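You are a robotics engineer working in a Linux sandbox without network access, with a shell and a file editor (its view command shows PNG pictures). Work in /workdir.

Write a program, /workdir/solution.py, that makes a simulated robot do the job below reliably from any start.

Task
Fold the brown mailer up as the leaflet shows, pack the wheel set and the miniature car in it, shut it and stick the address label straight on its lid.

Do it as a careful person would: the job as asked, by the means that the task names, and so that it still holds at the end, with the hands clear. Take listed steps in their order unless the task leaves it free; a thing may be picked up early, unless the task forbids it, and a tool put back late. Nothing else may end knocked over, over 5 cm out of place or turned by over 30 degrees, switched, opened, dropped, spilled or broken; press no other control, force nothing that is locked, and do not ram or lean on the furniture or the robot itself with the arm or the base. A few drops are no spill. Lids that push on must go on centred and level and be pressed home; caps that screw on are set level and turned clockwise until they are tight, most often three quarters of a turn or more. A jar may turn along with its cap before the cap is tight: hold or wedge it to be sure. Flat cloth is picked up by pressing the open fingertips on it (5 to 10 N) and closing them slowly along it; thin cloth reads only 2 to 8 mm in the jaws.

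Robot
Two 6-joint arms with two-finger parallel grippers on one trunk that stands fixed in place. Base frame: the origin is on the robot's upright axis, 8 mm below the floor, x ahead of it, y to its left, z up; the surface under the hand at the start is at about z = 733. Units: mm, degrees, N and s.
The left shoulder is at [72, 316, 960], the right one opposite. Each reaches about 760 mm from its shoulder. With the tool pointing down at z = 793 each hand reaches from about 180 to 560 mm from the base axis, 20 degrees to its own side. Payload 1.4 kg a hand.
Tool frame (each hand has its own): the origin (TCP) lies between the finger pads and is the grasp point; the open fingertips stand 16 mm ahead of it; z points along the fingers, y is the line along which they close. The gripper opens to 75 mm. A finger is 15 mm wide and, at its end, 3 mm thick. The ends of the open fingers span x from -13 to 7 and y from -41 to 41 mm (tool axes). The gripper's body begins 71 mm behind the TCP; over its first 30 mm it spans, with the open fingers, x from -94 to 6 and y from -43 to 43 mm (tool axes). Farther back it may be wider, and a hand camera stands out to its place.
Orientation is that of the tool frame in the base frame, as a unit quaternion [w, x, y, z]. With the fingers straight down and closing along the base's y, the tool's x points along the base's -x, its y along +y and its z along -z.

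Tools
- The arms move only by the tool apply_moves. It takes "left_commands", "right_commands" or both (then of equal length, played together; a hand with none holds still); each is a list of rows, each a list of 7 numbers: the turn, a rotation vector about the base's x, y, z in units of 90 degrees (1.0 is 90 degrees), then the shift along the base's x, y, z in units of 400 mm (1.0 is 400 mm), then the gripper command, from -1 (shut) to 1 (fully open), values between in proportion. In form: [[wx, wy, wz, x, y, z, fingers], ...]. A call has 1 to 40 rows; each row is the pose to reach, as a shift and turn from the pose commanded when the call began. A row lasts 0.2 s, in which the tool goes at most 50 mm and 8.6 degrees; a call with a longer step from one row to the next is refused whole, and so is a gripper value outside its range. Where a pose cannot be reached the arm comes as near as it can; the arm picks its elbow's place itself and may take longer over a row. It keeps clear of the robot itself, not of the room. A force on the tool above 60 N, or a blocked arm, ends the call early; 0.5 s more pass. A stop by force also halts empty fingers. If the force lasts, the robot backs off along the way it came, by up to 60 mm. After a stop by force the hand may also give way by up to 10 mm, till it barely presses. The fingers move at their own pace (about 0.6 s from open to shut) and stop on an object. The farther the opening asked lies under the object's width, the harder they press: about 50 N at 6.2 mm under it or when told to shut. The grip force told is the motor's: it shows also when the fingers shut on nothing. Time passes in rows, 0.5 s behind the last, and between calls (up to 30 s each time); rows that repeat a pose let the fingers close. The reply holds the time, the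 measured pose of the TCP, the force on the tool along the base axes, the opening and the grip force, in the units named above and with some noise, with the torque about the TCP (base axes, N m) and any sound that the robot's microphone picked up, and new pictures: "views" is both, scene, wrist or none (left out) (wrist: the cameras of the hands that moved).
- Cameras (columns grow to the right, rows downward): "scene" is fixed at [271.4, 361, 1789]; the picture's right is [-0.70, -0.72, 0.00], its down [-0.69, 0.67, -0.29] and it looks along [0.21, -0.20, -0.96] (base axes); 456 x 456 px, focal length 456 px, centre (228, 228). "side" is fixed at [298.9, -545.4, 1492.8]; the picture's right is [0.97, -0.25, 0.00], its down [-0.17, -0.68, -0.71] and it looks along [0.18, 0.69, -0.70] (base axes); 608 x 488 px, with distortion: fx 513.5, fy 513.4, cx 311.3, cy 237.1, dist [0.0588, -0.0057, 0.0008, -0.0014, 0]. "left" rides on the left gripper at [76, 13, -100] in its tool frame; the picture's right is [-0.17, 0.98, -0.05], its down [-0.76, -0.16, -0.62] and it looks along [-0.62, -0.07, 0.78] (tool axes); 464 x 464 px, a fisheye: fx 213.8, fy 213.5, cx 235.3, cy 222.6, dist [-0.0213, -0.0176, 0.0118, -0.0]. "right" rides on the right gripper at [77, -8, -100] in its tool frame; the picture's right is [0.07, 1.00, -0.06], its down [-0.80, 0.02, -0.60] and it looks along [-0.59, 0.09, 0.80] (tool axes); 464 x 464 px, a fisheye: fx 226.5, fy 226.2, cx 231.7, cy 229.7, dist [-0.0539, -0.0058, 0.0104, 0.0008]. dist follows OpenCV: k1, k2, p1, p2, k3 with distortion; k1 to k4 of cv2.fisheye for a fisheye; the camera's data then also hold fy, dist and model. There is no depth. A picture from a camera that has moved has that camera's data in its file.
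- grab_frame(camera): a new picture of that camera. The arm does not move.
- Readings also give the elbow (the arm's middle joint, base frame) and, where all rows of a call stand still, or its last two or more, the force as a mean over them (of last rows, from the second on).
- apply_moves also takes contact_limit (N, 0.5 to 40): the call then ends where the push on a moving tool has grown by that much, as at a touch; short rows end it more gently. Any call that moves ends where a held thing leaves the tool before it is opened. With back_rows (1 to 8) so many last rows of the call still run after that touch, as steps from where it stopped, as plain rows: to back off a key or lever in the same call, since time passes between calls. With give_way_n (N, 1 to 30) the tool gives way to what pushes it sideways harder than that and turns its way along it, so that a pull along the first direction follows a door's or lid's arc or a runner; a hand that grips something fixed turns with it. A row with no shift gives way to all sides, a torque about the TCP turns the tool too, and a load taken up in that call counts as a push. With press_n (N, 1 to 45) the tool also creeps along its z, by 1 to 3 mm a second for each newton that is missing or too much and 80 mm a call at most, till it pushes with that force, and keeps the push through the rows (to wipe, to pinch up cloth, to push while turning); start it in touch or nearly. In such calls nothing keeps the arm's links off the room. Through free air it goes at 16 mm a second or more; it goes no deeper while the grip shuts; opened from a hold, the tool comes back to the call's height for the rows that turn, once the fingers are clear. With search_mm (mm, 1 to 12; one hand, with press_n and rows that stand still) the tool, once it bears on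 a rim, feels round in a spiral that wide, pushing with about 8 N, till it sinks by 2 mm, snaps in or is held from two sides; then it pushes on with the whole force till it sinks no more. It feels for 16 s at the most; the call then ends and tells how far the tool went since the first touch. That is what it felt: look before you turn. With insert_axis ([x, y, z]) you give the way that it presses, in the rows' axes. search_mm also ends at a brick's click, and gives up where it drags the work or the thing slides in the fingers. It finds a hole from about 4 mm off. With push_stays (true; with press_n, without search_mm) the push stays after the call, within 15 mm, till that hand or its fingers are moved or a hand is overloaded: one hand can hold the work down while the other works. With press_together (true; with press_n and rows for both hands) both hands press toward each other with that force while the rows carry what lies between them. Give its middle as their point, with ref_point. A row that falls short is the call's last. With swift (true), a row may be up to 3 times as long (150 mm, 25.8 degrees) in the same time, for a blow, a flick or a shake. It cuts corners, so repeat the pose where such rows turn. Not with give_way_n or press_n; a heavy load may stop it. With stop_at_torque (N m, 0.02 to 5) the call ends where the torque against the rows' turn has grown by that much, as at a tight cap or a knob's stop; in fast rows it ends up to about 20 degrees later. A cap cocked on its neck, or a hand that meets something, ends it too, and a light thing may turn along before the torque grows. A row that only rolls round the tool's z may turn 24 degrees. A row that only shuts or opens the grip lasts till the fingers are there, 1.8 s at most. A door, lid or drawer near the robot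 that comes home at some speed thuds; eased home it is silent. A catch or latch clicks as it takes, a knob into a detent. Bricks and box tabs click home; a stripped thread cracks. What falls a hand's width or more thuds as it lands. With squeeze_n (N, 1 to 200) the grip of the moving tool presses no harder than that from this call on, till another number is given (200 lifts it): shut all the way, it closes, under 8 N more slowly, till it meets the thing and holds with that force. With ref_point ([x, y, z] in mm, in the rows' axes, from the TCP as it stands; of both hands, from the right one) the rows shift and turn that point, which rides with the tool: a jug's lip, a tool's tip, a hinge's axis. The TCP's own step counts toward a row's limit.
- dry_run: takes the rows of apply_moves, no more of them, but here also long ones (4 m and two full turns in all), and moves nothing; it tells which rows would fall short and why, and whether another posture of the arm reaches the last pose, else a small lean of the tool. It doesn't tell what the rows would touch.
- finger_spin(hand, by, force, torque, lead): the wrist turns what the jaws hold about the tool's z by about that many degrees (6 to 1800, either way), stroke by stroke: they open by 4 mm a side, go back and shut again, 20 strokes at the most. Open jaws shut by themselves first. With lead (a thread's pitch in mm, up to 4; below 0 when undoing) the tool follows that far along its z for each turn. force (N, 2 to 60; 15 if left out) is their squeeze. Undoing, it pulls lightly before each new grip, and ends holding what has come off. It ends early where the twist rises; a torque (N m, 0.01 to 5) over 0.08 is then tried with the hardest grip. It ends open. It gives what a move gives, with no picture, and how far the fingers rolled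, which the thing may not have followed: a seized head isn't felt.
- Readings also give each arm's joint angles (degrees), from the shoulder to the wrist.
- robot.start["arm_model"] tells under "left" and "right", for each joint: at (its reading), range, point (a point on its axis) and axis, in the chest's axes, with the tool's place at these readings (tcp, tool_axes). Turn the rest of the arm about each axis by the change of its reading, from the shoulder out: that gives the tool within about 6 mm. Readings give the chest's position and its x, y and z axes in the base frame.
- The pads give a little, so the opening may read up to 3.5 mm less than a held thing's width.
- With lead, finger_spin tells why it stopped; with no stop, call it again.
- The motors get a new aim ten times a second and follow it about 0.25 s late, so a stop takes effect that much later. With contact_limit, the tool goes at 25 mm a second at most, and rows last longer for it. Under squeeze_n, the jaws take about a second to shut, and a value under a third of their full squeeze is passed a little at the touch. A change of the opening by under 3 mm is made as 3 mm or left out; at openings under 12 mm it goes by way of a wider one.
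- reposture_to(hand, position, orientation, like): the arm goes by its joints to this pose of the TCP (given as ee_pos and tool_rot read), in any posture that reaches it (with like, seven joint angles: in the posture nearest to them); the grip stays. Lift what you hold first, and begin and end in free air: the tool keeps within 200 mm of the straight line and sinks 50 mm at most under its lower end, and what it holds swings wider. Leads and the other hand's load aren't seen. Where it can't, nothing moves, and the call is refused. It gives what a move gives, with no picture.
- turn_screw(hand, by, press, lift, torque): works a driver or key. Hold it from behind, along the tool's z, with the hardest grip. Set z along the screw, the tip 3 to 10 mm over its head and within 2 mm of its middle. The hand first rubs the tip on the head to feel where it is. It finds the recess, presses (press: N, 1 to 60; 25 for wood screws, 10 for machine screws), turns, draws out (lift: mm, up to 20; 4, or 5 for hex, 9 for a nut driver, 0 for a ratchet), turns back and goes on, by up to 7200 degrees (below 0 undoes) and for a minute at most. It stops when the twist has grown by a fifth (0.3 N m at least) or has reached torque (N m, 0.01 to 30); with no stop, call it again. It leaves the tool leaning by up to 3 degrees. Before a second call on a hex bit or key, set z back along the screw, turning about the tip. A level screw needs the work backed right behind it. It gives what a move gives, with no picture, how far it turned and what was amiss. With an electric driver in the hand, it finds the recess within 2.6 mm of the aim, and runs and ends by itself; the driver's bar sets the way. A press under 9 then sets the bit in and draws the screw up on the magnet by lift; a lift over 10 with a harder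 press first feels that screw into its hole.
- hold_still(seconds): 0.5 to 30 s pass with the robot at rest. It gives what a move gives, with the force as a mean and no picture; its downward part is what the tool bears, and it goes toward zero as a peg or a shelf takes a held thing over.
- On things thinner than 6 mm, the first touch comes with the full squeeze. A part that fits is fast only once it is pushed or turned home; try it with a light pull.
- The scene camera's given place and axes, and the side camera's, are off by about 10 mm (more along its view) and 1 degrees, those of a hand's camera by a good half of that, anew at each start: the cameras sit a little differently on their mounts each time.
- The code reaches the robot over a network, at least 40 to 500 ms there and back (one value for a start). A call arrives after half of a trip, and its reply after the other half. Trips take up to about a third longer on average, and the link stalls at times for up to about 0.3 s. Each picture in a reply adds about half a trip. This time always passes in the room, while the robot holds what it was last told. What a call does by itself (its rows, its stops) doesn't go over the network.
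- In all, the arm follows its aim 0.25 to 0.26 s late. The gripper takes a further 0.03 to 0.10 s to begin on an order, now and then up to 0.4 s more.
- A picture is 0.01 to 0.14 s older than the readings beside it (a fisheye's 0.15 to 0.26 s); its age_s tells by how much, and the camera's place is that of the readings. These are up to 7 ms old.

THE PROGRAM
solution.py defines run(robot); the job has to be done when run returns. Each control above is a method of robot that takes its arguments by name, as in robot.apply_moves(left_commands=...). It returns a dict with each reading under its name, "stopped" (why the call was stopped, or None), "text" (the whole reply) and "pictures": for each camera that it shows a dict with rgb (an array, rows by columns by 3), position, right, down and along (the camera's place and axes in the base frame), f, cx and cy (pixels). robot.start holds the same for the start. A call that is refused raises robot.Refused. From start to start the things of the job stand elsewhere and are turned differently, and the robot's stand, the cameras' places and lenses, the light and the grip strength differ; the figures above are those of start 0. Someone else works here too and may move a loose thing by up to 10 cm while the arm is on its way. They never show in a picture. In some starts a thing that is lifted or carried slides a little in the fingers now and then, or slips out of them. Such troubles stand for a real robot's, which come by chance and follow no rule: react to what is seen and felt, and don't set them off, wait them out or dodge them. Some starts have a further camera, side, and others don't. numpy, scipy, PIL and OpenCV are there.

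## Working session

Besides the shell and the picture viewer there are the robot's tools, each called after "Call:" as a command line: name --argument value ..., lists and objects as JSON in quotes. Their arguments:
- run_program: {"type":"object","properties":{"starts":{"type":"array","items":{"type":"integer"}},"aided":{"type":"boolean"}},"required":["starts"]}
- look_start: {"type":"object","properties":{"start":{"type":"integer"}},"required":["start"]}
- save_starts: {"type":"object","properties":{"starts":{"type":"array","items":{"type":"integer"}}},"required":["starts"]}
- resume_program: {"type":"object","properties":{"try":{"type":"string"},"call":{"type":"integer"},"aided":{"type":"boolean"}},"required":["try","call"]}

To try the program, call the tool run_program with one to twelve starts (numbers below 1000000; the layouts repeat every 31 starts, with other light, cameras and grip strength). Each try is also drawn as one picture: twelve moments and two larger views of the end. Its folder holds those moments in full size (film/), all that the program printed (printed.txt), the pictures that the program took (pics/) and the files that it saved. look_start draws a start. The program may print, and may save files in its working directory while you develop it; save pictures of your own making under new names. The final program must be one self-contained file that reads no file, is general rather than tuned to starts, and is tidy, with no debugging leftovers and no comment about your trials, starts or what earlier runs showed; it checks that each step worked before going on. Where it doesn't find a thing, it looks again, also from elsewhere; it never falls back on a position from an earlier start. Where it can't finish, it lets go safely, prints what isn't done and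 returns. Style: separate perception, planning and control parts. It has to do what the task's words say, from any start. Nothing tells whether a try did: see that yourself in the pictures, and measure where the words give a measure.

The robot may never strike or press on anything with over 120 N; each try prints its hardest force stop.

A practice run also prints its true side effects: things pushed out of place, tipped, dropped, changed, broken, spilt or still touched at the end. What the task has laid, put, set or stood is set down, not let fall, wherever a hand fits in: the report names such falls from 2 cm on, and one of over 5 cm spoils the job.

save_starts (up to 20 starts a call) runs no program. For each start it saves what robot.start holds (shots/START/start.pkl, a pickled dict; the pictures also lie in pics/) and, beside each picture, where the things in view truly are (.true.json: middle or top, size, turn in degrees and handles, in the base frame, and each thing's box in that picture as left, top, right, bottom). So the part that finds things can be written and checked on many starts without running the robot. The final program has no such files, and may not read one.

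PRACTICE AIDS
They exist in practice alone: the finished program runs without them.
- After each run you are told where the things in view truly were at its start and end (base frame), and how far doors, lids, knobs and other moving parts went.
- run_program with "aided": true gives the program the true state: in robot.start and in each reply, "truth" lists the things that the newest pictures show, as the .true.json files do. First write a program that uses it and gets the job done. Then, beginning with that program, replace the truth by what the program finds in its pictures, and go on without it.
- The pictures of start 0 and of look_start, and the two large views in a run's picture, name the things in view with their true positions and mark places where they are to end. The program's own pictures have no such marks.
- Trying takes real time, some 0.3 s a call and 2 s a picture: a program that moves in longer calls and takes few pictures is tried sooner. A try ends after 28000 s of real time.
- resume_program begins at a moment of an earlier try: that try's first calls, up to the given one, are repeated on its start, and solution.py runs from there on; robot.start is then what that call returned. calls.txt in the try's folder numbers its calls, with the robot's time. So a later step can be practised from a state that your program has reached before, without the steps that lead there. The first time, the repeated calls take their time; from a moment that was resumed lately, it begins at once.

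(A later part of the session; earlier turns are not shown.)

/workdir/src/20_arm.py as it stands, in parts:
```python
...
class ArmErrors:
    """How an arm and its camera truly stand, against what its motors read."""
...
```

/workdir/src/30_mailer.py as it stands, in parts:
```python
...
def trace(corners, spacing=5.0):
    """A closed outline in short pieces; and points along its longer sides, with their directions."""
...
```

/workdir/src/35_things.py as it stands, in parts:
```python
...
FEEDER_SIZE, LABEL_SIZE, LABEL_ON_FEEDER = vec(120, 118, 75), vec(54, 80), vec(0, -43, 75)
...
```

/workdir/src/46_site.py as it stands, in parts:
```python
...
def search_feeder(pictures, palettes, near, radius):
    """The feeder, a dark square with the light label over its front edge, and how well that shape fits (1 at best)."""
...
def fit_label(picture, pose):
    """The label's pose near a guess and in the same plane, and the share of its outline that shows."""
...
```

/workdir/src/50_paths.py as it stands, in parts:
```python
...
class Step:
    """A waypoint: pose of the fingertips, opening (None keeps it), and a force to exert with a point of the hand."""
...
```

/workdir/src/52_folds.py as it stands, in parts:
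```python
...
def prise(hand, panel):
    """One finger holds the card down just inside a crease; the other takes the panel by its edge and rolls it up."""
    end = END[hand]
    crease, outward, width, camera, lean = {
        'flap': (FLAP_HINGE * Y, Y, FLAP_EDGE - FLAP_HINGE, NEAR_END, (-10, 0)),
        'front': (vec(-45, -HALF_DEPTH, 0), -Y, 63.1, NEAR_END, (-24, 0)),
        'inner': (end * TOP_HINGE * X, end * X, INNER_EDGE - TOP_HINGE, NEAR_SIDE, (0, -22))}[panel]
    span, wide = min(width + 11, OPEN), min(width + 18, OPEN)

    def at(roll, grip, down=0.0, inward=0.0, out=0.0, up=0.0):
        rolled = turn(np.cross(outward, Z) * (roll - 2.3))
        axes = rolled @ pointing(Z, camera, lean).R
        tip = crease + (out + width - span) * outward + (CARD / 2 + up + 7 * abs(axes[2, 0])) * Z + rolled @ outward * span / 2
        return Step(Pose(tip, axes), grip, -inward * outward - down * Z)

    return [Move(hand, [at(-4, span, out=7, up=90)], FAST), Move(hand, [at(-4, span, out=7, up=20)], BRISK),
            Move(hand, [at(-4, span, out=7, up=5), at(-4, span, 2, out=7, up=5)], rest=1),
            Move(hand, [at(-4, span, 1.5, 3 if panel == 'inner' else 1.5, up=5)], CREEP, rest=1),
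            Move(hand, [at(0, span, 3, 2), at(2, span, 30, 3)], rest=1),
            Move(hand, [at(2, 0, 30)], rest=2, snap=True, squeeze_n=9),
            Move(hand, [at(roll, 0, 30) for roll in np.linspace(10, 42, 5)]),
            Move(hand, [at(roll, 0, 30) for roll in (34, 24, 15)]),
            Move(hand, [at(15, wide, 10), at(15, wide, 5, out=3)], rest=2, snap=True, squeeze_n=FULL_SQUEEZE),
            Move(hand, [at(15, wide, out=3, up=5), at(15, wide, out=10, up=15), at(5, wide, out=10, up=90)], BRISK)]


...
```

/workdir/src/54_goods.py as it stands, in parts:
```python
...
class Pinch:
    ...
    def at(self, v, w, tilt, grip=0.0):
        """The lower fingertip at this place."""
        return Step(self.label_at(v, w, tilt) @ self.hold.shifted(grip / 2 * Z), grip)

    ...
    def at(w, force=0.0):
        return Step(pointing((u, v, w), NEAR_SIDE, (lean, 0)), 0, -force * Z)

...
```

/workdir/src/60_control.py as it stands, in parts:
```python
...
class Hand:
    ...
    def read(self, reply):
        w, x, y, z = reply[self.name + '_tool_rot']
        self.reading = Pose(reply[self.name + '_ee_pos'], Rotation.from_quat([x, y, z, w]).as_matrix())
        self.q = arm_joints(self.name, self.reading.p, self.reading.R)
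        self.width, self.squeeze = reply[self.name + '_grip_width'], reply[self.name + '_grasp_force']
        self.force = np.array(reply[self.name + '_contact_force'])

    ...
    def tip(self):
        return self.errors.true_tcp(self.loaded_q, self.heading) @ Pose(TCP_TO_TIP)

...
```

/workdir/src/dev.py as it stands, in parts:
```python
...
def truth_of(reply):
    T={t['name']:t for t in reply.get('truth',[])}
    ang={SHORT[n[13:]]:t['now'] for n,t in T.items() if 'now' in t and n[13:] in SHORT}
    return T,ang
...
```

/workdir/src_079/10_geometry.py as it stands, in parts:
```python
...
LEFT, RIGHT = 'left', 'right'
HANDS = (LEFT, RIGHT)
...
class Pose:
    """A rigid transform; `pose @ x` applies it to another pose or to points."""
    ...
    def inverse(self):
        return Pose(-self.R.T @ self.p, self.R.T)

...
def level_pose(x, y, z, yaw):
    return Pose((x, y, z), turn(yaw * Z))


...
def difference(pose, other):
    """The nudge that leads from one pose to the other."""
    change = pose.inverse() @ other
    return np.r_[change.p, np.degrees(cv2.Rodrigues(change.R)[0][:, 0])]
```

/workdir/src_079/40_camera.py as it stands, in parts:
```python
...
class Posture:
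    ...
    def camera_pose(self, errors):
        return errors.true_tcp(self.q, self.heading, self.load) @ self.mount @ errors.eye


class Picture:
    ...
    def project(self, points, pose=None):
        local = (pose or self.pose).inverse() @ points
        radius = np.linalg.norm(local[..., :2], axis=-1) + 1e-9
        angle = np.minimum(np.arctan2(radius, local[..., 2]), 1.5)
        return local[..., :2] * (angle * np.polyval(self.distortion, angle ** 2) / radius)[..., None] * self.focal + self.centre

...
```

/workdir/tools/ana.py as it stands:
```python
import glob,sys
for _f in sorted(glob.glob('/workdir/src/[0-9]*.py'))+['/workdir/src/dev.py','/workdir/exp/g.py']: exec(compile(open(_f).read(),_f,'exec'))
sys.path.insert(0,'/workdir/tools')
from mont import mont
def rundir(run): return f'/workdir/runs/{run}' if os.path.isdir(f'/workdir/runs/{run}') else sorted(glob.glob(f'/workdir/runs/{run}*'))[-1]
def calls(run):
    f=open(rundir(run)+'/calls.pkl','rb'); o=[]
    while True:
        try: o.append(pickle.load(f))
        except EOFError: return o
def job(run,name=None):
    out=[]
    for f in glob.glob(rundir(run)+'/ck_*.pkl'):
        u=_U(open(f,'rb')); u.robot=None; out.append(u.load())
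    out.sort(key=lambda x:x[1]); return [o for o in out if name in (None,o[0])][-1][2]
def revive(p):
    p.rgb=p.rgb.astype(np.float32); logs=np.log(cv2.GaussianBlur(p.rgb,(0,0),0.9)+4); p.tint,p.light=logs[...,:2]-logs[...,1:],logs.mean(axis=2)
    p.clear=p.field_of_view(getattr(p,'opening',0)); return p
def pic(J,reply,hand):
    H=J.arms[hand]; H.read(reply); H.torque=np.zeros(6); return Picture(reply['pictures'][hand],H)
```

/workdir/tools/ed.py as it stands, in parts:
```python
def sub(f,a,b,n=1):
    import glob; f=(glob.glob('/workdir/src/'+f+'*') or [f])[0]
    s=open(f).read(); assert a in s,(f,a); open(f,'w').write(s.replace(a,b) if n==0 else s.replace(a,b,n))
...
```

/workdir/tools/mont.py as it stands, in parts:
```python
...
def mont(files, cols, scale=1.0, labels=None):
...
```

```bash
cd /workdir && cat > /tmp/e.py <<'EOF'
exec(open('tools/ed.py').read())
sub('52_',"NEAR_END, (-24, 0)),","NEAR_END, (-14, 0)),")
sub('52_',"""        return Step(Pose(tip, axes), grip, -inward * outward - down * Z)
""","""        inner_finger = -axes.T @ rolled @ outward * span / 2
        return Step(Pose(tip, axes), grip, -inward * outward - down * Z, np.interp(roll, [1, 9], [0, 1]) * inner_finger)
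""")
sub('52_',"at(2, span, 30, 3)]","at(1, span, 30, 3)]")
sub('52_',"[at(2, 0, 30)], rest=2","[at(1, 0, 30)], rest=2")
sub('52_',"np.linspace(10, 42, 5)]","np.linspace(9, 43, 5)]")
EOF
python3 /tmp/e.py; cat src/46_site.py src/54_goods.py src/35_things.py
```

```text
# =====================================================================================================
# Perception: the table, the label feeder and the goods
# =====================================================================================================

def top_view(pictures, palettes, grid):
    """Tint and light against the table's at the points of a level grid, as most pictures show them; nan where none does."""
    layers = []
    for picture in pictures:
        palette, pixels = palettes[picture.hand], picture.project(grid)
        layer = sample(np.dstack([picture.tint - palette.table, picture.light - palette.table_light(picture)]), pixels)
        layers.append(np.ma.masked_array(layer, np.repeat(sample(picture.clear, pixels)[..., None] < 0.99, 3, axis=2)))
    return np.ma.median(np.ma.stack(layers), axis=0).filled(np.nan)


def edge_strengths(view):
    """For each row of a top view, how clearly the colour changes across it all along."""
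    change = np.linalg.norm(view[4:] + view[3:-1] - view[1:-3] - view[:-4], axis=2) / 2
    strengths = np.nansum(ramp(change, 0.03, 0.18), axis=1) / np.maximum(np.isfinite(change).sum(axis=1), 0.7 * view.shape[1])
    return np.pad(strengths, 2)


def first_edge(strengths, step):
    """Distance to the first clear edge, or to the end if none shows."""
    strengths = np.r_[strengths, 0.25]
    first = np.argmax(strengths >= 0.7 * strengths.max())
    return step * (first + np.argmax(cv2.blur(strengths[:, None], (1, 3))[first:first + 3]))


def find_table(pictures, palettes, blank, feeder):
    """The near edge, the left edge and the foot of the leaflet are the first long lines round the blank."""
    step, middle, found = 4.0, 170, []
    grid = level_grid(level_pose(*blank.pose.p, 0), middle * step, middle * step, step)
    view = top_view(pictures, palettes, grid)
    view[(cKDTree(np.vstack(blank.rims())).query(grid, distance_upper_bound=20)[0] < 20) | (grid[..., 0] < BODY[0][1][0] + 28)] = np.nan
    for yaw in np.arange(-30, 30.1, 1.0):
        turned = cv2.warpAffine(view, cv2.getRotationMatrix2D((middle, middle), -yaw, 1), view.shape[:2], flags=cv2.INTER_NEAREST)
        edges = [edge_strengths(strip) for strip in (turned[middle:middle - 90:-1, middle - 110:middle + 100],
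                                                     turned[middle:middle + 130, middle - 45:middle + 45],
                                                     turned[middle - 20:middle + 60, middle:].swapaxes(0, 1))]
        found.append((sum(cv2.blur(edge[:, None], (1, 3)).max() for edge in edges), yaw, [first_edge(edge, step) for edge in edges]))
    _, yaw, (near, far, left) = max(found)
    return Table(level_pose(*blank.pose.p, yaw) @ Pose((-near, left, 0)), near + far, feeder)


def rectangle(frame, size, half, step):
    """A template that is one inside a rectangle."""
    local = frame.inverse() @ level_grid(Pose(), half, half, step)
    return np.prod(ramp(np.abs(local[..., :2]) - np.array(size[:2]) / 2, step / 2, -step / 2), axis=2)


def search_feeder(pictures, palettes, near, radius):
    """The feeder, a dark square with the light label over its front edge, and how well that shape fits (1 at best)."""
    step = 4.0
    grid = level_grid(level_pose(near[0], near[1], near[2] + FEEDER_SIZE[2], 0), radius, radius, step)
    view = top_view(pictures, palettes, grid)
    brown = ramp(view[..., :2].sum(axis=2), 0.1, 0.3) * ramp(view[..., 2], -0.1, -0.3)
    dark = np.nan_to_num((2 * ramp(view[..., 2], -0.3, -0.8) - 1) * (1 - brown))

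    def template_at(yaw):
        frame = level_pose(0, 0, 0, yaw)
        label = rectangle(frame @ Pose(LABEL_ON_FEEDER), LABEL_SIZE, 112, step)
        return (1 - label) * (2 * rectangle(frame, FEEDER_SIZE, 112, step) - rectangle(frame, FEEDER_SIZE + 20, 112, step)) - 2 * label

    score, cell, yaw = best_match(dark, template_at, range(-165, -14, 3))
    return Block(level_pose(*grid[cell][:2], near[2], yaw), FEEDER_SIZE), score / np.abs(template_at(yaw)).sum()


def fit_label(picture, pose):
    """The label's pose near a guess and in the same plane, and the share of its outline that shows."""
    corners = np.array([(x, y, 0) for x, y in ((-1, -1), (1, -1), (1, 1), (-1, 1))]) * (*LABEL_SIZE / 2, 0)
    _, outline, tangents = trace(corners)
    paper = cv2.morphologyEx(cv2.GaussianBlur(picture.rgb[..., 2], (0, 0), 0.7), cv2.MORPH_CLOSE, np.ones((5, 5)))

    def across(trial, gap):
        return picture.at(paper, trial @ (outline + gap * np.cross(tangents, Z) * vec(-1, 1)[:, None, None]))

    changes = [vec(6 * x, 6 * y, 0, 0, 0, 6 * yaw) for x, y, yaw in product((-1, 0, 1), repeat=3)]
    for scale in np.repeat((1, 0.5, 0.25, 0.12, 0.06), 2):
        pose = max((nudged(pose, scale * change) for change in changes), key=lambda trial: np.sum((1, -1) @ across(trial, 1 + 6 * scale)))
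    inside, outside = across(pose, 2.5)
    return pose, np.mean(outside < 0.7 * inside)


def find_good(name, picture, palette, table, near, radius):
    """The blue wheel set or the red car, if this picture shows it whole within a radius of a point; else None."""
    step = 1.5
    grid = level_grid(level_pose(near[0], near[1], near[2] + 0.7 * GOODS_HEIGHT, 0), radius, radius, step)
    seen = (picture.at(picture.clear, grid) > 0.99) & (table.margin(grid) > -25) & (table.feeder.distance(grid) > 30)
    tint = picture.at(picture.tint - palette.table, grid)
    bare = seen & (np.abs(tint).max(axis=2) < 0.14)
    colour = seen * good_colour(name, tint - (np.median(tint[bare], axis=0) if bare.any() else 0), palette)
    mask = cv2.morphologyEx(cv2.medianBlur((colour > 0.5).astype(np.uint8), 3), cv2.MORPH_CLOSE, np.ones((9, 9)))
    inner, found = cv2.erode(seen.astype(np.uint8), np.ones((5, 5)), borderValue=0), []
    for outline in cv2.findContours(cv2.medianBlur(mask, 5), cv2.RETR_EXTERNAL, cv2.CHAIN_APPROX_NONE)[0]:
        columns, rows = outline[:, 0].T
        middle, (length, width), yaw = cv2.minAreaRect(grid[rows, columns, :2].astype(np.float32))
        if length < width:
            length, width, yaw = width, length, yaw + 90
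        good = Block(level_pose(*middle, near[2], yaw), (length, width, GOODS_HEIGHT))
        if 50 < length < 110 and 16 < width < 75 and inner[rows, columns].all():
            found.append((np.percentile(colour[good.distance(grid) < 0], 75), good))
    strength, good = max(found, key=lambda entry: entry[0], default=(0, None))
    return good if strength > 0.8 else None


def find_inside(name, picture, palette, mailer):
    """Where along the box a good's colour shows over its floor, or None."""
    step = 2.0
    grid = level_grid(Pose(GOODS_HEIGHT * Z), HALF_LENGTH - 8, HALF_DEPTH, step)
    colour = good_colour(name, picture.at(picture.tint - palette.table, mailer.pose @ grid), palette)
    shown = grid[colour * picture.at(picture.clear, mailer.pose @ grid) > 0.8]
    return shown[:, 0].mean() if len(shown) * step ** 2 > 300 else None


def good_colour(name, tint, palette):
    """How strongly tints, given against the table's, show a good's colour: one is typical, a half is its outline."""
    red, yellow = np.moveaxis(tint, 2, 0)
    if name == WHEEL_SET:
        return np.minimum(-red / 0.12, -(red + yellow) / 0.46)
    return (red - (palette.card - palette.table)[0]) / 0.5


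# =====================================================================================================
# Planning: the goods and the label
# =====================================================================================================

PACKING_LEAN, GRASP_HEIGHT = 30.0, 7.0
PACKING_PLACES = {WHEEL_SET: 24.0, CAR: -34.0}


class Grasp:
    """The left fingers across a good, leaning along it toward the camera's side."""

    def __init__(self, good, yaw, lean, roll=0.0, off_centre=0.0):
        self.lean, self.opening = lean, min(OPEN, good.size[1] + 28)
        self.fits_box = lean >= PACKING_LEAN and not off_centre
        tip = pointing((off_centre - 3, 0, GRASP_HEIGHT + abs(sin(roll)) * self.opening / 3), X, (lean, 0))
        self.hold = Pose(tip.p, turn(roll * X) @ tip.R)
        self.pose = level_pose(*good.pose.p, yaw) @ self.hold


def plan_grasp(arm, good, others, reserve):
    """The squarest grasp that the arm reaches with room for the fingers, one that fits into the box first; or None."""
    options = [(abs(lean - PACKING_LEAN) + 100 * (lean < PACKING_LEAN) + abs(skew) + 2 * abs(roll) + 9 * abs(off_centre),
                good.pose.yaw + flip + skew, lean, roll, off_centre) for lean, flip, skew, roll, off_centre
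               in product((0, 10, 20, 30, 36, 42, 48), (0, 180), (0, -8, 8, -16, 16), (0, -5, 5, -10, 10), (0, -22, 22))]
    for _, *option in sorted(options):
        grasp = Grasp(good, *option)
        if all(arm.reserves(grasp.pose.shifted(w * Z)).min() > reserve for w in (0, 50)):
            for grasp.opening in (grasp.opening, good.size[1] + 14):
                if all(other.distance(grasp.pose @ gripper_hull(grasp.opening)).min() > 2 for other in others):
                    return grasp
    return None


def take_good(grasp):
    return [Move(LEFT, [Step(grasp.pose.shifted(60 * Z), grasp.opening)], FAST), Move(LEFT, [grasp.pose], BRISK, rest=1),
            Move(LEFT, [Step(grasp.pose, 0)], rest=5, squeeze_n=20)]


def lower_good(path, goal):
    return [Move(LEFT, path, BRISK, carrying=True), Move(LEFT, [goal.shifted(2 * Z)], rest=1, carrying=True),
            Move(LEFT, [Step(goal, 0, -3 * Z)], rest=1)]


def leave_good(pose, width):
    return [Move(LEFT, [Step(pose.shifted(2 * Z), min(OPEN, width + 12))], rest=3, snap=True, squeeze_n=FULL_SQUEEZE),
            Move(LEFT, [pose.shifted(50 * Z), pose.shifted(85 * Z)], BRISK)]


def packing_pose(u, grasp):
    return level_pose(u, 1.3 * (grasp.lean - PACKING_LEAN) - 4, CARD, -90) @ grasp.hold


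def way_into_box(start, inside):
    """In the box's frame: from before the box over its front wall, from elsewhere round its left end and over the end wall."""
    u, v, _ = start.p
    if u > -170 and v < 0:
        out, over = [(u, v, 100)], [(u / 2, -80, 100)]
    else:
        out, over = [(min(u, -230), v, 40)] if v > 0 else [], [(-210, -10, 60), (-160, -15, 92)]
    over += [(inside.p[0], -15, 92), inside.p + 45 * Z]
    return [start.shifted(33 * Z), *[Pose(point, start.R) for point in out], *[Pose(point, inside.R) for point in over]]


def rake(good):
    """Draws a good that can't be grasped toward the left shoulder, or pushes it off if it lies too near."""
    homeward = (arm_foot(LEFT) - good.pose.p) * (1, 1, 0)
    way, lean = (unit(homeward), 50) if np.linalg.norm(homeward) > 400 else (-unit(homeward), 20)
    behind = np.max((good.pose.p - good.footprint()) @ way)
    tip = pointing(good.pose.p - (behind + 24) * way + 6 * Z, np.cross(homeward, Z), lean * way)
    return [Move(LEFT, [Step(tip.shifted(45 * Z), 0)], FAST), Move(LEFT, [tip, tip.shifted(110 * way)]),
            Move(LEFT, [tip.shifted(100 * way + 60 * Z)], BRISK)]


LABEL_PLACE = Pose((0, 0, 63))
PINCH_POINT = vec(0, -27, 0)
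LABEL_VIEWS = [pointing((-76 * cos(side), 9 - 76 * sin(side), w), (cos(side), sin(side))) for w in (170, 200, 235) for side in (-50, -90, -20)]
BESIDE_LABEL = [Move(LEFT, [Step(pointing((-230, 60, 190), (1, -1)), 0)], FAST)]


class Pinch:
    """The right fingers on the label's free end: the camera on one side, the hand swung aside in the plane of the jaws.

    Its moves are given in the frame of the label as it lies flat, on the feeder or on the lid.
    """

    def __init__(self, side, swing, tilt):
        self.tilt, self.lowest = tilt, 12 + 0.3 * max(side * swing, 0)
        self.awkwardness = abs(swing) / 3 + tilt / 2 - 2 * side
        self.hold = pointing(PINCH_POINT, side * X, (0, -90)) @ Pose(R=turn(side * swing * Y))

    @staticmethod
    def label_at(v, w, tilt):
        return Pose((0, v, w), turn(-tilt * X)) @ Pose(-PINCH_POINT)

    def at(self, v, w, tilt, grip=0.0):
        """The lower fingertip at this place."""
        return Step(self.label_at(v, w, tilt) @ self.hold.shifted(grip / 2 * Z), grip)

    def peel(self):
        """The lower finger comes up from under the overhang, so that the label bends and isn't pushed end on."""
        under = 4 + 12 * sin(self.tilt) / cos(self.tilt)
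        wide = (under + 9) / cos(self.tilt)
        return [Move(RIGHT, [self.at(-38, 40, self.tilt, wide)], FAST), Move(RIGHT, [self.at(-46, 5, self.tilt, wide)], BRISK),
                Move(RIGHT, [self.at(v, -under, self.tilt, wide) for v in (-44, -28)], rest=1),
                Move(RIGHT, [self.at(-16 - 10 * cos(self.tilt), 10 * sin(self.tilt), self.tilt)], CREEP, rest=4, squeeze_n=FULL_SQUEEZE),
                Move(RIGHT, [self.at(-28, 55, self.tilt)], CREEP), Move(RIGHT, [self.at(-28, 95, self.tilt)])]

    def show(self):
        return [Move(RIGHT, [self.at(-15, 62, 32)], BRISK, rest=4)]

    def lay(self):
        path = [self.at(PINCH_POINT[1] + w ** 2 / 120, w, 27 + w / 8) for w in np.linspace(42, self.lowest, 4)]
        return [Move(RIGHT, path, rest=1)]

    def leave(self):
        path = [self.at(PINCH_POINT[1] + self.lowest ** 2 / 120 - back, self.lowest, 28, 8) for back in (0, 24)]
        return [Move(RIGHT, path[:1], rest=3), Move(RIGHT, path[1:], CREEP), Move(RIGHT, [path[1].pose.shifted((130, 10, 50))], BRISK)]

    def correct(self, seen):
        """Takes in where the label is seen while it is shown; gives how far it sat askew in the fingers."""
        aside, ahead, *_, skew = difference(self.shown, seen)
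        self.hold = level_pose(aside, ahead, 0, skew).inverse() @ self.hold
        return abs(skew)

    shown = label_at(-15, 62, 36)


def plan_pinch(arm, label, places):
    """The squarest pinch that the arm reaches on the feeder and at one of the places where the label may have to go."""
    def lack(moves, frame):
        return max(JOINT_RESERVE + 2 - min(arm.reserves(frame @ step.pose).min() for move in moves for step in move.steps), 0)

    def cost(pinch):
        return pinch.awkwardness + 5 * (lack(pinch.peel()[1:-1], label) + min(lack(pinch.lay() + pinch.leave()[:2], place) for place in places))

    return min((Pinch(*values) for values in product((1, -1), range(-60, 61, 10), (32, 40, 48, 55))), key=cost)


def press_label(u, v, lean):
    def at(w, force=0.0):
        return Step(pointing((u, v, w), NEAR_SIDE, (lean, 0)), 0, -force * Z)

    return [Move(LEFT, [at(18)], BRISK), Move(LEFT, [at(0), at(0, 8)], rest=2), Move(LEFT, [at(0), at(18)], BRISK)]


PIN_LABEL = press_label(0, 28, -25)[:2]
SMOOTH_LABEL = [move for u, v in ((0, 33), (0, 20), (0, 7), (0, -7), (0, -20), (0, -33), (20, -33), (20, 0), (20, 33), (-20, 33), (-20, 0), (-20, -33))
                for move in press_label(u, v, -15)]


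# =====================================================================================================
# Models: the other things on the table
# =====================================================================================================

WHEEL_SET, CAR = 'wheel set', 'miniature car'
FEEDER_SIZE, LABEL_SIZE, LABEL_ON_FEEDER = vec(120, 118, 75), vec(54, 80), vec(0, -43, 75)
GOODS_HEIGHT, USUAL_TABLE_HEIGHT = 19.0, 727.0


class Block:
    """A box-shaped thing; its pose is that of the middle of its foot."""

    def __init__(self, pose, size):
        self.pose, self.size = pose, np.array(size, float)

    def distance(self, points):
        return box_distance(self.pose.inverse() @ points, self.size * (0.5, 0.5, 1))

    def footprint(self):
        return level_grid(self.pose, *self.size[:2] / 2, self.size[1] / 4).reshape(-1, 3)


class Table:
    """The free part of the table; its origin lies at the near left corner, with x toward the leaflet."""

    def __init__(self, pose, depth, feeder):
        self.pose, self.depth, self.feeder = pose, depth, feeder

    def margin(self, points):
        """How far points lie inside the near and the left edge."""
        local = self.pose.inverse() @ points
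        return np.minimum(local[..., 0], -local[..., 1])

    def clearance(self, points):
        """How far points are from the feeder and the leaflet; the label, which comes off at a touch, counts as larger than it is."""
        label = box_distance(self.feeder.pose.inverse() @ points - LABEL_ON_FEEDER, (*LABEL_SIZE / 2, 0)) - 8
        return np.min([label, self.feeder.distance(points), self.depth - (self.pose.inverse() @ points)[..., 0]], axis=0)
```

```bash
cd /workdir && cat > tools/lb.py <<'EOF'
exec(open('/workdir/tools/ana.py').read())
C=calls(sys.argv[1]); a,b=map(int,sys.argv[2:4]); J=job(os.environ.get("JOB",sys.argv[1])); off=int(os.environ.get('OFF',0)); fr=None
for n in range(a,min(b+1,len(C)+off)):
    name,kw,r=C[n-off]
    if 'left_ee_pos' not in r: continue
    T,_=truth_of(r); t=T.get('address label'); f=T.get('label feeder')
    if t and fr is None: fr=J.W@level_pose(*t['centre'],t['yaw']); print('label',fr.p,fr.yaw,t.get('size'),'feeder',f and (f['centre'],f['yaw'],f['size']),'est',J.table.feeder.pose.p,J.table.feeder.pose.yaw)
    if fr is None: continue
    H=J.arms[RIGHT]; H.read(r); H.torque*=0; tip=fr.inverse()@H.tip
    print(n,'R' if 'right_commands' in kw else '-',tip.p.round(),'z',tip.R[:,2].round(2).tolist(),'x',tip.R[:,0].round(1).tolist(),'F',(-fr.R.T@H.force).round(),'w%.0f'%H.width,t and (fr.inverse()@(J.W@t['centre'])).round(),t and (t['yaw'],t['tilt']),f and (fr.inverse()@(J.W@f['centre'])).round(),list(r['pictures']))
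EOF
python3 tools/lb.py 092_start90 494 508 | sed 's/  */ /g'; tail -8 runs/092_start90/out.txt | cut -c1-200
```

```text
label [ 546.3 -322.2 793.5] -90.06106996127419 [54.0, 80.0, 0.0] feeder None est [ 602.4 -323.3 720.2] -90.0
494 R [-256. -121. 114.] z [-0.72, -0.05, -0.69] x [0.0, -1.0, 0.1] F [0. 1. 0.] w0 [0. 0. 0.] (-89.0, 0) None ['right', 'left']
495 - [-256. -121. 114.] z [-0.72, -0.05, -0.69] x [0.0, -1.0, 0.1] F [0. 2. 1.] w0 [0. 0. 0.] (-89.0, 0) None []
496 R [ 1. -16. 208.] z [0.01, 0.3, -0.96] x [-0.0, -1.0, -0.3] F [0. 1. 2.] w0 [0. 0. 0.] (-89.0, 0) [ -0. 43. -37.] ['right']
497 R [ 3. 11. 116.] z [0.02, 0.22, -0.98] x [-0.0, -1.0, -0.2] F [ 0. 1. -1.] w0 [0. 0. 0.] (-89.0, 0) [ -0. 43. -37.] ['right']
498 R [ 2. -19. 51.] z [0.17, 0.83, -0.52] x [1.0, -0.1, 0.1] F [ 1. -0. -0.] w25 [0. 0. 0.] (-89.0, 0) [ -0. 43. -37.] []
499 R [ 2. -26. 18.] z [0.17, 0.84, -0.52] x [1.0, -0.1, 0.1] F [ 0. 1. -2.] w25 [0. 0. 0.] (-89.0, 0) [ -0. 43. -37.] []
500 R [ 3. -10. 0.] z [0.17, 0.84, -0.52] x [1.0, -0.1, 0.1] F [ 0. 1. -1.] w25 [3. 4. 1.] (-95.0, 33) [ -0. 43. -37.] []
501 R [ 3. -14. 6.] z [0.17, 0.83, -0.52] x [1.0, -0.1, 0.1] F [-0. -1. 1.] w0 [ 5. 12. 0.] (-94.0, 0) [ 2. 60. -37.] []
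502 R [ 2. -17. 54.] z [0.17, 0.84, -0.52] x [1.0, -0.1, 0.1] F [ 1. -0. 2.] w0 [ 5. 12. 0.] (-94.0, 0) [ 2. 60. -37.] []
503 R [ 3. -15. 95.] z [0.17, 0.84, -0.52] x [1.0, -0.1, 0.1] F [-0. 1. 2.] w0 [ 5. 12. 0.] (-94.0, 0) [ 2. 60. -37.] []
504 - [ 3. -15. 95.] z [0.17, 0.84, -0.52] x [1.0, -0.1, 0.1] F [-0. 1. 0.] w0 [ 5. 12. 0.] (-94.0, 0) [ 2. 60. -37.] ['left']
505 - [ 3. -15. 95.] z [0.17, 0.84, -0.52] x [1.0, -0.1, 0.1] F [-1. 1. 1.] w0 [ 5. 12. 0.] (-94.0, 0) [ 2. 60. -37.] []
506 R [-410. -152. 53.] z [0.17, 0.84, -0.52] x [1.0, -0.1, 0.1] F [-3. -0. 0.] w0 [ 5. 12. 0.] (-94.0, 0) None []
508 - [-410. -152. 53.] z [0.17, 0.84, -0.52] x [1.0, -0.1, 0.1] F [-2. 0. 0.] w0 [ 5. 12. 0.] (-94.0, 0) None ['left']
#544 left hand out of reach (row 5: meet the other arm; short by 4.0 mm and 3.0 degrees)
label [-20.8 -19.1   0.    0.    0.   -8.2] 0.038461538461538464
label [-6.1 -6.8  0.  -0.   0.   1.4] 0.019230769230769232
== checkpoint stick_label call 560 t=1650
label [-8.1 -5.6  0.   0.   0.  -3.7] 0.0
label [-2.7 -8.1  0.   0.   0.   1.4] 0.0
label [-4.6 -5.9  0.   0.   0.   3.8] 0.0
File "solution.py", line 2555, in run | File "solution.py", line 2397, in do | File "solution.py", line 2386, in smooth_label | <run_path>.Failure: the label does not lie straight on the lid
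```

```bash
cd /workdir && cat > tools/lf.py <<'EOF'
exec(open('/workdir/tools/ana.py').read())
ims=[]
for run in sys.argv[1:]:
  for d in sorted(glob.glob('runs/'+run+'*')):
    d=d[5:]
    try: C=calls(d); J=job(d,'shut')
    except Exception: continue
    n0=int(re.search(r'checkpoint shut call (\d+)',open(f'runs/{d}/out.txt').read())[1])
    if n0>len(C): continue
    ns=[n for n in range(n0+1,min(n0+8,len(C))) if 'right' in C[n][2].get('pictures',{})]
    if len(ns)<2: continue
    p1,p2=pic(J,C[ns[0]][2],RIGHT),pic(J,C[ns[1]][2],RIGHT); T,_=truth_of(C[ns[1]][2]); t=T['address label']; f=T['label feeder']
    fr=J.W@level_pose(*t['centre'],t['yaw']); ff=J.W@level_pose(*f['centre'],f['yaw'])
    fe,sc=search_feeder([p1],J.palettes,J.table.feeder.pose.p,260); g=fe.pose@Pose(LABEL_ON_FEEDER); l,sh=fit_label(p2,g); l2,sh2=fit_label(p2,fr)
    print(d,fr.p[:2].round(),f['size'],'lab-in-feeder',difference(ff,fr)[:3].round(),'guess',difference(fr,g)[[0,1,2,5]],'%.2f'%sc,'fit',difference(fr,l)[[0,1,5]],'%.2f'%sh,'fromtrue',difference(fr,l2)[[0,1,5]],'%.2f'%sh2)
    im=np.ascontiguousarray(p2.rgb[...,::-1].astype(np.uint8)); c=np.array([(x,y,0) for x,y in((-1,-1),(1,-1),(1,1),(-1,1))])*(27,40,0)
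    for P,col in((l,(0,0,255)),(fr,(0,255,0))):
        for q in p2.project(P@trace(c)[1]): cv2.circle(im,tuple(int(x) for x in q),1,col,-1)
    ims.append(im[:330,70:400])
cv2.imwrite('/tmp/m.png',mont(ims,4))
EOF
python3 tools/lf.py 090 092 | sed 's/  */ /g'
```

```text
090_start63 [ 497. -121.] [120.0, 118.0, 75.0] lab-in-feeder [ 9. -92. -37.] guess [87.1 80. 76.3 80.5] 0.50 fit [86.6 98.8 75.6] 0.02 fromtrue [-4. -6.7 -0.4] 0.19
090_start73 [ 413. -497.] [120.0, 118.0, 75.0] lab-in-feeder [ 1. -43. 38.] guess [-1.8 0.9 1.3 -1.3] 0.84 fit [-2.8 2. 0.5] 1.00 fromtrue [-3. 2.6 0.4] 1.00
090_start77 [ 512. -212.] [120.0, 118.0, 75.0] lab-in-feeder [ -0. -43. 38.] guess [-1. -1. 1.3 -2. ] 0.85 fit [-2.7 1.3 -0.1] 0.79 fromtrue [-2.6 1.9 0. ] 0.79
090_start79 [ 569. -488.] [120.0, 118.0, 75.0] lab-in-feeder [ 1. -43. 38.] guess [-0.5 2.2 1.7 0.4] 0.83 fit [1.7 3.3 0.8] 1.00 fromtrue [1.5 4.1 0.7] 0.90
090_start81 [ 382. -373.] [120.0, 118.0, 75.0] lab-in-feeder [ 0. -42. 38.] guess [ 2.6 -0.5 1.3 0.4] 0.88 fit [ 0.7 -0.2 0.1] 0.77 fromtrue [0.7 0.4 0.4] 0.77
092_start85 [ 425. -296.] [120.0, 118.0, 75.0] lab-in-feeder [ 1. -43. 37.] guess [ 1.3 -0.6 1.7 -0.6] 0.87 fit [1.1 0.5 0.2] 0.73 fromtrue [1.1 1.1 0.4] 0.73
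092_start86 [ 378. -403.] [120.0, 118.0, 75.0] lab-in-feeder [ 0. -42. 38.] guess [-1. 0.7 1.3 -0.1] 0.87 fit [ 0.8 1.5 -0.1] 0.75 fromtrue [ 1.1 2.2 -0.4] 0.77
092_start87 [ 345. -467.] [120.0, 118.0, 75.0] lab-in-feeder [ -0. -43. 38.] guess [-0.4 -2.6 1.3 -0.3] 0.86 fit [-0.4 1.6 -0.3] 0.73 fromtrue [-0. 1.9 -0.4] 0.73
092_start90 [ 546. -322.] [120.0, 118.0, 75.0] lab-in-feeder [ 0. -43. 37.] guess [ 1.1 13.2 1.7 0.1] 0.87 fit [ 0.7 11.3 0.4] 0.98 fromtrue [ 0.7 12.4 0.4] 0.94
```

View /tmp/m.png

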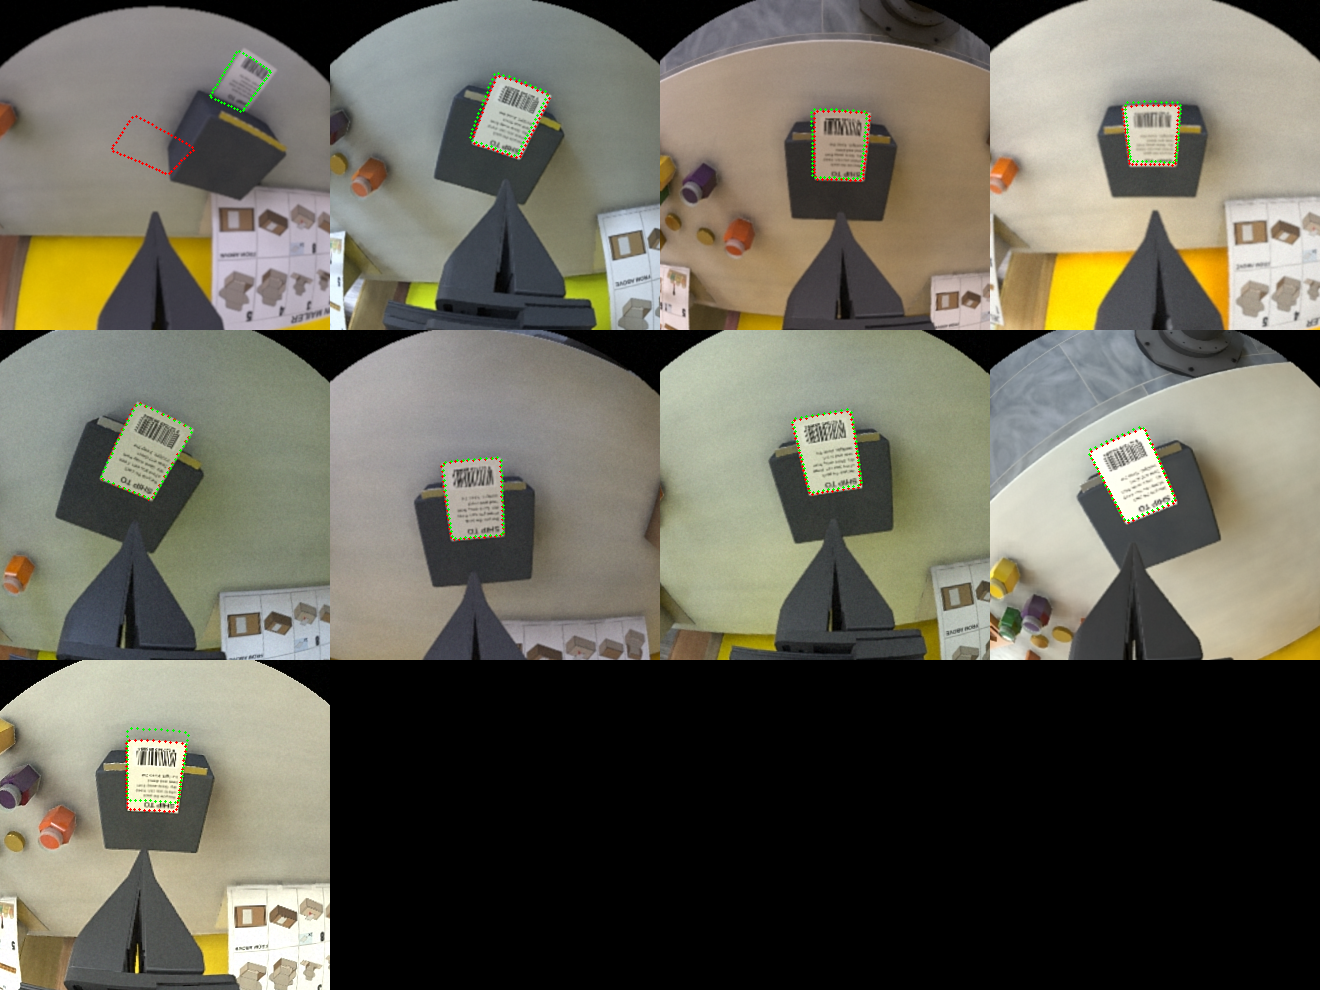

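```bash
cd /workdir && grep -h '^calib\|^blank' runs/092_start{85,86,89,90}/out.txt | cut -c1-200; cat src/42_fit.py; sed -n 1,93p src/40_camera.py
```

```text
calibration 14 26
blank [297.9  31.9 722.3] -88 off [6.5 1.1 3.7] -0.6
calibration 20 84
blank [420.   35.8 718.3] 2 off [ 7.6 -0.4 -0.4] -0.4
calibration 14 19
blank [373.   19.3 739.5] 162 off [-8.  -0.8  4.1] 0.1
calibration 20 62
blank [405.5  41.5 738. ] 12 off [-8.3 -0.3  2.7] 0.1
calibration 14 23
blank [334.7  12.2 734.8] -111 off [-4.3  3.   3.2] 0.6
calibration 19 68
blank [407.2  34.6 734.1] 7 off [-5.2  2.8  2.1] 0.8
calibration 14 58
blank [483.1  85.2 719.1] -169 off [ 0.1 -7.8 -0.6] -1.1
calibration 20 208
blank [427.2  44.  720.2] 5 off [-2.  -8.   0.5] -1.1


# =====================================================================================================
# Perception: the mailer's outline, and the arms' calibration on it
# =====================================================================================================

def best_match(image, template_at, yaws):
    """Score, row and column of the template's middle, and yaw at which a turned template fits an image best."""
    found = []
    for yaw in yaws:
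        template = template_at(yaw).astype(np.float32)
        margin = len(template) // 2
        scores = cv2.matchTemplate(np.pad(image.astype(np.float32), margin), template, cv2.TM_CCORR)
        found.append((scores.max(), np.unravel_index(scores.argmax(), scores.shape), yaw))
    return max(found)


def search_blank(picture, table_height):
    """A rough pose of the flat blank: where its shape best covers what is browner than the table."""
    step, reach = 5.0, 64
    grid = level_grid(level_pose(450, 0, table_height, 0), 450, 700, step)
    warmth, light, clear = (picture.at(image, grid) for image in (picture.tint.sum(axis=2), picture.light, picture.clear))
    bright = light > np.percentile(light[clear > 0.5], 65)
    excess = warmth - np.median(warmth[bright])
    brown = ramp(excess, 0.12, 0.3) * ramp(excess, 1.4, 1.0)
    evidence = (brown - (1 - brown) * ramp(light - np.median(light[bright]), -0.7, -0.4)) * clear

    def template_at(yaw):
        inside = np.zeros((2 * reach + 1,) * 2, np.uint8)
        for rim in Mailer(level_pose(0, 0, 0, yaw)).rims():
            cv2.fillPoly(inside, [np.round(rim[:, 1::-1] / step + reach).astype(np.int32)], 1)
        return 2.0 * inside - cv2.dilate(inside, cv2.getStructuringElement(cv2.MORPH_ELLIPSE, (13, 13)))

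    _, cell, yaw = best_match(evidence, template_at, range(-180, 180, 4))
    return Mailer(level_pose(*grid[cell], yaw))


class EdgeMatches:
    """Points of the mailer's silhouette, and where a picture shows the card to end near each of them."""

    def __init__(self, picture, card, ground, mailer, radius):
        points, tangents, faces = mailer.edges()
        pixels = picture.project(points)
        along = unit(picture.project(points + tangents) - pixels)
        normals = np.c_[along[:, 1], -along[:, 0]]
        outward = picture.project(points + np.cross(tangents, faces)) - pixels
        normals *= np.sign(np.sum(outward * normals, axis=1))[:, None]
        face = np.sign(np.sum((picture.project(points + faces) - pixels) * normals, axis=1))
        pixels = picture.project(points + face[:, None] * faces)

        def across(image, offsets):
            return sample(image, pixels[:, None] + normals[:, None] * offsets[..., None])

        free = across(picture.silhouette(mailer.rims()), np.arange(2.0, 8.0)).max(axis=1) < 0.5
        offsets = np.arange(-radius - 4, radius + 4.1, 0.5)
        before, behind = (cv2.blur(across(image, offsets), (7, 1)) for image in (card, ground))
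        contrast = before[:, 3:-13] + behind[:, 13:-3]
        best = np.argmax(contrast - 0.15 * np.abs(offsets[8:-8]) / radius, axis=1)
        offset = offsets[8:-8][best]
        for _ in range(2):
            window = np.arange(-3.0, 3.1, 0.5)
            rise = np.maximum(np.diff(across(picture.rgb[..., 1], offset[:, None] + window), axis=1), 0) ** 2
            offset = offset + rise @ (window[1:] - 0.25) / (rise.sum(axis=1) + 1e-6)
        self.shown = free & (across(card + ground, vec(-4, -2, 2, 4)).mean(axis=1) > 0.7)
        self.found = free & (contrast[np.arange(len(best)), best] > 1.5)
        self.face, self.normals = face[self.found, None], normals[self.found]
        self.pixels = (pixels + offset[:, None] * normals)[self.found]
        self.picture = picture

    def misses(self, edges, camera):
        points, _, faces = edges
        pixels = self.picture.project(points[self.found] + self.face * faces[self.found], camera)
        return np.sum((pixels - self.pixels) * self.normals, axis=1)


def refine(misses, values, spread, tolerance, rounds=3):
    """Robust least squares with a prior round zero; gives the values and the information that the misses hold."""
    for _ in range(rounds):
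        residual = misses(values)
        slopes = np.array([(misses(values + 0.01 * step) - residual) / 0.01 for step in np.eye(len(values))]).T
        change = np.zeros(len(values))
        for _ in range(4):
            weights = 0.1 / (tolerance ** 2 + (residual + slopes @ change) ** 2)
            information = slopes.T @ (weights[:, None] * slopes)
            change = -np.linalg.solve(information + np.diag(spread ** -2.0), slopes.T @ (weights * residual) + values / spread ** 2)
        values = values + change
    return values, information


class Sighting:
    """The pose of a camera against the flat blank, measured on the blank's outline."""

    SPREAD, JITTER = vec(30, 30, 30, 5, 5, 5), vec(0.4, 0.4, 0.4, 0.06, 0.06, 0.06)

    def __init__(self, picture, palette, blank):
        card, ground = palette.card_and_ground(picture)
        trial, edges, change = copy(picture), blank.edges(), np.zeros(6)
        for radius, tolerance in ((28, 7), (18, 4), (10, 2), (5, 1), (3, 0.5)):
            matches = EdgeMatches(trial, card, ground, blank, radius)
            change, information = refine(lambda x: matches.misses(edges, nudged(picture.pose, x)), change, self.SPREAD, tolerance)
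            trial.pose = nudged(picture.pose, change)
        self.hits = int(np.sum(np.abs(matches.misses(edges, trial.pose)) < 0.8))
        self.good = self.hits >= max(60, 0.6 * matches.shown.sum())
        self.hand, self.posture, self.camera = picture.hand, picture.posture, blank.pose.inverse() @ trial.pose
        covariance = np.linalg.inv(information + np.diag(self.SPREAD ** -2.0)) + np.diag(self.JITTER ** 2)
        self.weight = np.linalg.cholesky(np.linalg.inv(covariance)).T


class Calibration:
    """Finds the errors of both arms, and the places where the blank has lain, from all sightings of it."""

    def __init__(self):
        self.errors = {name: ArmErrors(name) for name in HANDS}
        self.places, self.sightings, self.cost = [], [], 0.0

    def add(self, place, sightings):
        """Takes in sightings of the blank at a new place; gives how that shifts what was seen before, or None if they clash."""
        places, size = self.places + [place], len(ArmErrors.TYPICAL)
        every = self.sightings + [(len(self.places), sighting) for sighting in sightings]

        def unpack(values):
            errors = {name: ArmErrors(name, values[k * size:(k + 1) * size]) for k, name in enumerate(HANDS)}
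            return errors, [level_pose(x, y, values[2 * size], yaw) for x, y, yaw in values[2 * size + 1:].reshape(-1, 3)]

        def misfit(values):
            errors, poses = unpack(values)
            misses = np.array([seen.weight @ difference(poses[index] @ seen.camera, seen.posture.camera_pose(errors[seen.hand]))
                               for index, seen in every])
            misses /= (1 + np.sum(misses ** 2, axis=1, keepdims=True) / 25) ** 0.25
            return np.r_[misses.ravel(), np.concatenate([(errors[name].values - ArmErrors.TYPICAL) / ArmErrors.SPREAD for name in HANDS])]

        if min(sum(seen.hand == name for seen in sightings) for name in HANDS) < 2:
            return None
        start = np.r_[self.errors[LEFT].values, self.errors[RIGHT].values, place.p[2], np.ravel([(*p.p[:2], p.yaw) for p in places])]
        result = least_squares(misfit, start, x_scale='jac', ftol=1e-3, max_nfev=12)
        print('calibration', len(sightings), '%.0f' % result.cost)
        if result.cost - self.cost > 40 + 6 * len(sightings):
            return None
        (self.errors, self.places), self.sightings, self.cost = unpack(result.x), every, result.cost
        return self.places[0] @ places[0].inverse()


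# =====================================================================================================
# Perception: pictures
# =====================================================================================================

class Posture:
    """The state of an arm at the moment of a picture."""

    def __init__(self, data, hand):
        self.q, self.heading, self.load = hand.loaded_q, hand.heading, gravity_torques(hand.name, hand.loaded_q)
        self.mount = hand.reading.inverse() @ Pose(data['position'], np.array([data['right'], data['down'], data['along']]).T)

    def camera_pose(self, errors):
        return errors.true_tcp(self.q, self.heading, self.load) @ self.mount @ errors.eye


class Picture:
    """A picture of a hand's fisheye camera."""

    def __init__(self, data, hand):
        self.hand, self.posture = hand.name, Posture(data, hand)
        self.pose = self.posture.camera_pose(hand.errors)
        self.focal, self.centre = vec(data['f'], data.get('fy', data['f'])), vec(data['cx'], data['cy']) - 0.5
        self.distortion = np.r_[data['dist'][::-1], 1]
        self.rgb = np.asarray(data['rgb'], np.float32)
        logs = np.log(cv2.GaussianBlur(self.rgb, (0, 0), 0.9) + 4)
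        self.tint, self.light = logs[..., :2] - logs[..., 1:], logs.mean(axis=2)
        self.clear = self.field_of_view(hand.width)

    def field_of_view(self, opening):
        """The pixels inside the lens's circle that the gripper leaves free."""
        field = cv2.circle(np.zeros(self.light.shape, np.uint8), self.centre.astype(int), int(0.47 * len(self.light)), 1, -1)
        hull = gripper_hull(opening + 4)
        for part in (hull[:, 2] >= -55, hull[:, 2] <= -55):
            pixels = self.project(hull[part] + TCP_TO_TIP + 3 * Z, self.posture.mount)
            cv2.fillConvexPoly(field, cv2.convexHull(pixels.astype(np.int32)), 0)
        return field > 0

    def project(self, points, pose=None):
        local = (pose or self.pose).inverse() @ points
        radius = np.linalg.norm(local[..., :2], axis=-1) + 1e-9
        angle = np.minimum(np.arctan2(radius, local[..., 2]), 1.5)
        return local[..., :2] * (angle * np.polyval(self.distortion, angle ** 2) / radius)[..., None] * self.focal + self.centre

    def at(self, image, points):
        """What an image of this picture's size shows at these points of the room."""
        return sample(image, self.project(points))

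    def silhouette(self, rims):
        mask = np.zeros(self.light.shape, np.uint8)
        pixels = np.round(16 * self.project(np.vstack(rims))).astype(np.int32)
        for outline in np.split(pixels, np.cumsum([len(rim) for rim in rims])[:-1]):
            cv2.fillPoly(mask, [outline], 1, shift=4)
        return mask


def sample(image, pixels):
    grid = pixels.astype(np.float32).reshape(len(pixels), -1, 2)
    return cv2.remap(np.asarray(image, np.float32), grid, None, cv2.INTER_LINEAR).reshape(pixels.shape[:-1] + image.shape[2:])


def ramp(values, zero, one):
    return np.clip((values - zero) / (one - zero), 0, 1)


class Palette:
    """The colours of the card and of the table, as one camera shows them."""

    def __init__(self, picture, blank):
        inside = picture.silhouette(blank.rims())
        around = (cv2.dilate(inside, np.ones((41, 41))) > cv2.dilate(inside, np.ones((13, 13)))) & picture.clear
        around &= picture.light > np.median(picture.light[around])
        self.table = np.median(picture.tint[around], axis=0)
        card = (cv2.erode(inside, np.ones((9, 9))) > 0) & picture.clear
        card &= picture.tint.sum(axis=2) >= min(self.table.sum() + 0.2, picture.tint[card].sum(axis=1).max())
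        self.card = np.median(picture.tint[card], axis=0)

    def hues(self, picture):
        """Each pixel's tint as its share of the way from table to card, and as its step aside (yellow over zero)."""
        axis = (self.card - self.table) / np.sum((self.card - self.table) ** 2)
        return (picture.tint - self.table) @ axis, (picture.tint - self.table) @ (-axis[1], axis[0])

    def card_and_ground(self, picture):
        """How surely each pixel shows card, and how surely it shows what lies behind; a gripper is neither."""
        brown, aside = self.hues(picture)
        card = ramp(brown, 0.35, 0.65) * ramp(np.abs(aside) / np.maximum(brown, 1), 0.5, 0.3) * picture.clear
        level = np.percentile(picture.light[card > 0.9], 75) if (card > 0.9).any() else 0
        return card, (1 - card) * ramp(picture.light, level - 0.25, level) * picture.clear

    def table_light(self, picture):
        pale = picture.clear & (np.abs(picture.tint - self.table).max(axis=2) < 0.12)
        return np.percentile(picture.light[pale if pale.sum() > 500 else picture.clear], 50)
```

```bash
cd /workdir && grep -h '^calib' runs/08[5-9]*/out.txt runs/09*/out.txt | awk '{printf "%s:%s ",$2,$3}'; echo; cat > tools/cz.py <<'EOF'
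exec(open('/workdir/tools/ana.py').read())
for run in sys.argv[1:]:
    J=job(run); c=J.calibration; print(run)
    for h in HANDS:
        z=(c.errors[h].values-ArmErrors.TYPICAL)/ArmErrors.SPREAD; print(h[0],*[z[s] for s in (ArmErrors.OFFSET,ArmErrors.SAG,ArmErrors.PLAY,slice(18,23),ArmErrors.EYE)],'%.0f'%(z@z/2))
        print('  chi',*['%.0f/%d'%(np.sum((s.weight@difference(c.places[i]@s.camera,s.posture.camera_pose(c.errors[h])))**2),s.hits) for i,s in c.sightings if s.hand==h])
EOF
python3 tools/cz.py 092_start90 092_start85 | sed 's/  */ /g; s/\[ /[/g'
```

```text
14:38 14:27 20:68 14:34 20:136 14:22 20:62 14:22 20:68 14:16 20:64 14:31 20:118 14:16 20:75 14:25 20:91 14:17 20:90 14:16 20:64 14:22 20:73 14:30 20:126 14:25 20:89 14:24 20:73 14:16 20:55 14:24 20:83 14:18 20:47 14:77 14:26 20:84 14:19 20:62 14:21 20:72 14:23 19:68 14:58 20:208 
092_start90
l [1.5 0.2 0.4 -1.3 -0.4 0.8] [0. -0.3 -0. 0.7 0.9 0. ] [-0.2 -0.1 0.4 -0.1 -0.5 -0.3] [-1.7 0.6 0.6 0.8 -2.2] [-0.7 -0.2 -0.7 -1.8 -0.4 -0.3] 10
 chi 6/243 1/225 1/235 7/233 5/252 4/228 2/239 3/190 3/205 3/200 2/208 7/181 2/224 4/217 1/226 3/161 2/221
r [-1. 1. -0.9 2.3 0.4 -0.3] [-0. -0.2 -1.4 -0.1 0. 0. ] [0. -0.2 0.8 -1.6 -1. -1.2] [1.7 -0.6 -0.6 -0.8 -0.9] [-0.3 0.3 0.8 0.3 -0.7 -0.6] 12
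 chi 17/225 14/191 55/202 2/189 121/180 5/181 21/220 168/169 2/161 14/180 31/191 5/153 8/186 16/135 7/167 14/201 156/194
092_start85
l [0.3 -0.4 0.3 -1.6 -0. 0.1] [-0. 0.1 -0.4 0.9 0.4 -0. ] [-0.7 0.1 0.4 -0.3 -0.7 -0.2] [-1.2 0.4 0.2 0.8 -1. ] [-0.2 -1. 1. -0.4 0.5 0.4] 6
 chi 4/216 4/206 3/210 1/224 6/207 4/218 4/221 2/214 4/217 1/214 1/207 7/179 2/223 2/214 2/222 8/156 3/206
r [-1.5 0.1 -0.4 0.1 -1.1 -0.1] [0. 0.5 0.4 0.3 0.5 -0. ] [-0.1 0.8 -0.1 -0.4 -0.4 -0.9] [1.2 -0.4 -0.2 -1.9 -1.8] [1.9 -1.6 -0. 0.6 0.3 -0.3] 11
 chi 14/209 6/211 9/199 7/208 5/224 2/195 4/212 3/236 4/216 2/224 11/229 4/227 3/231 7/242 5/214 2/226 3/236
```

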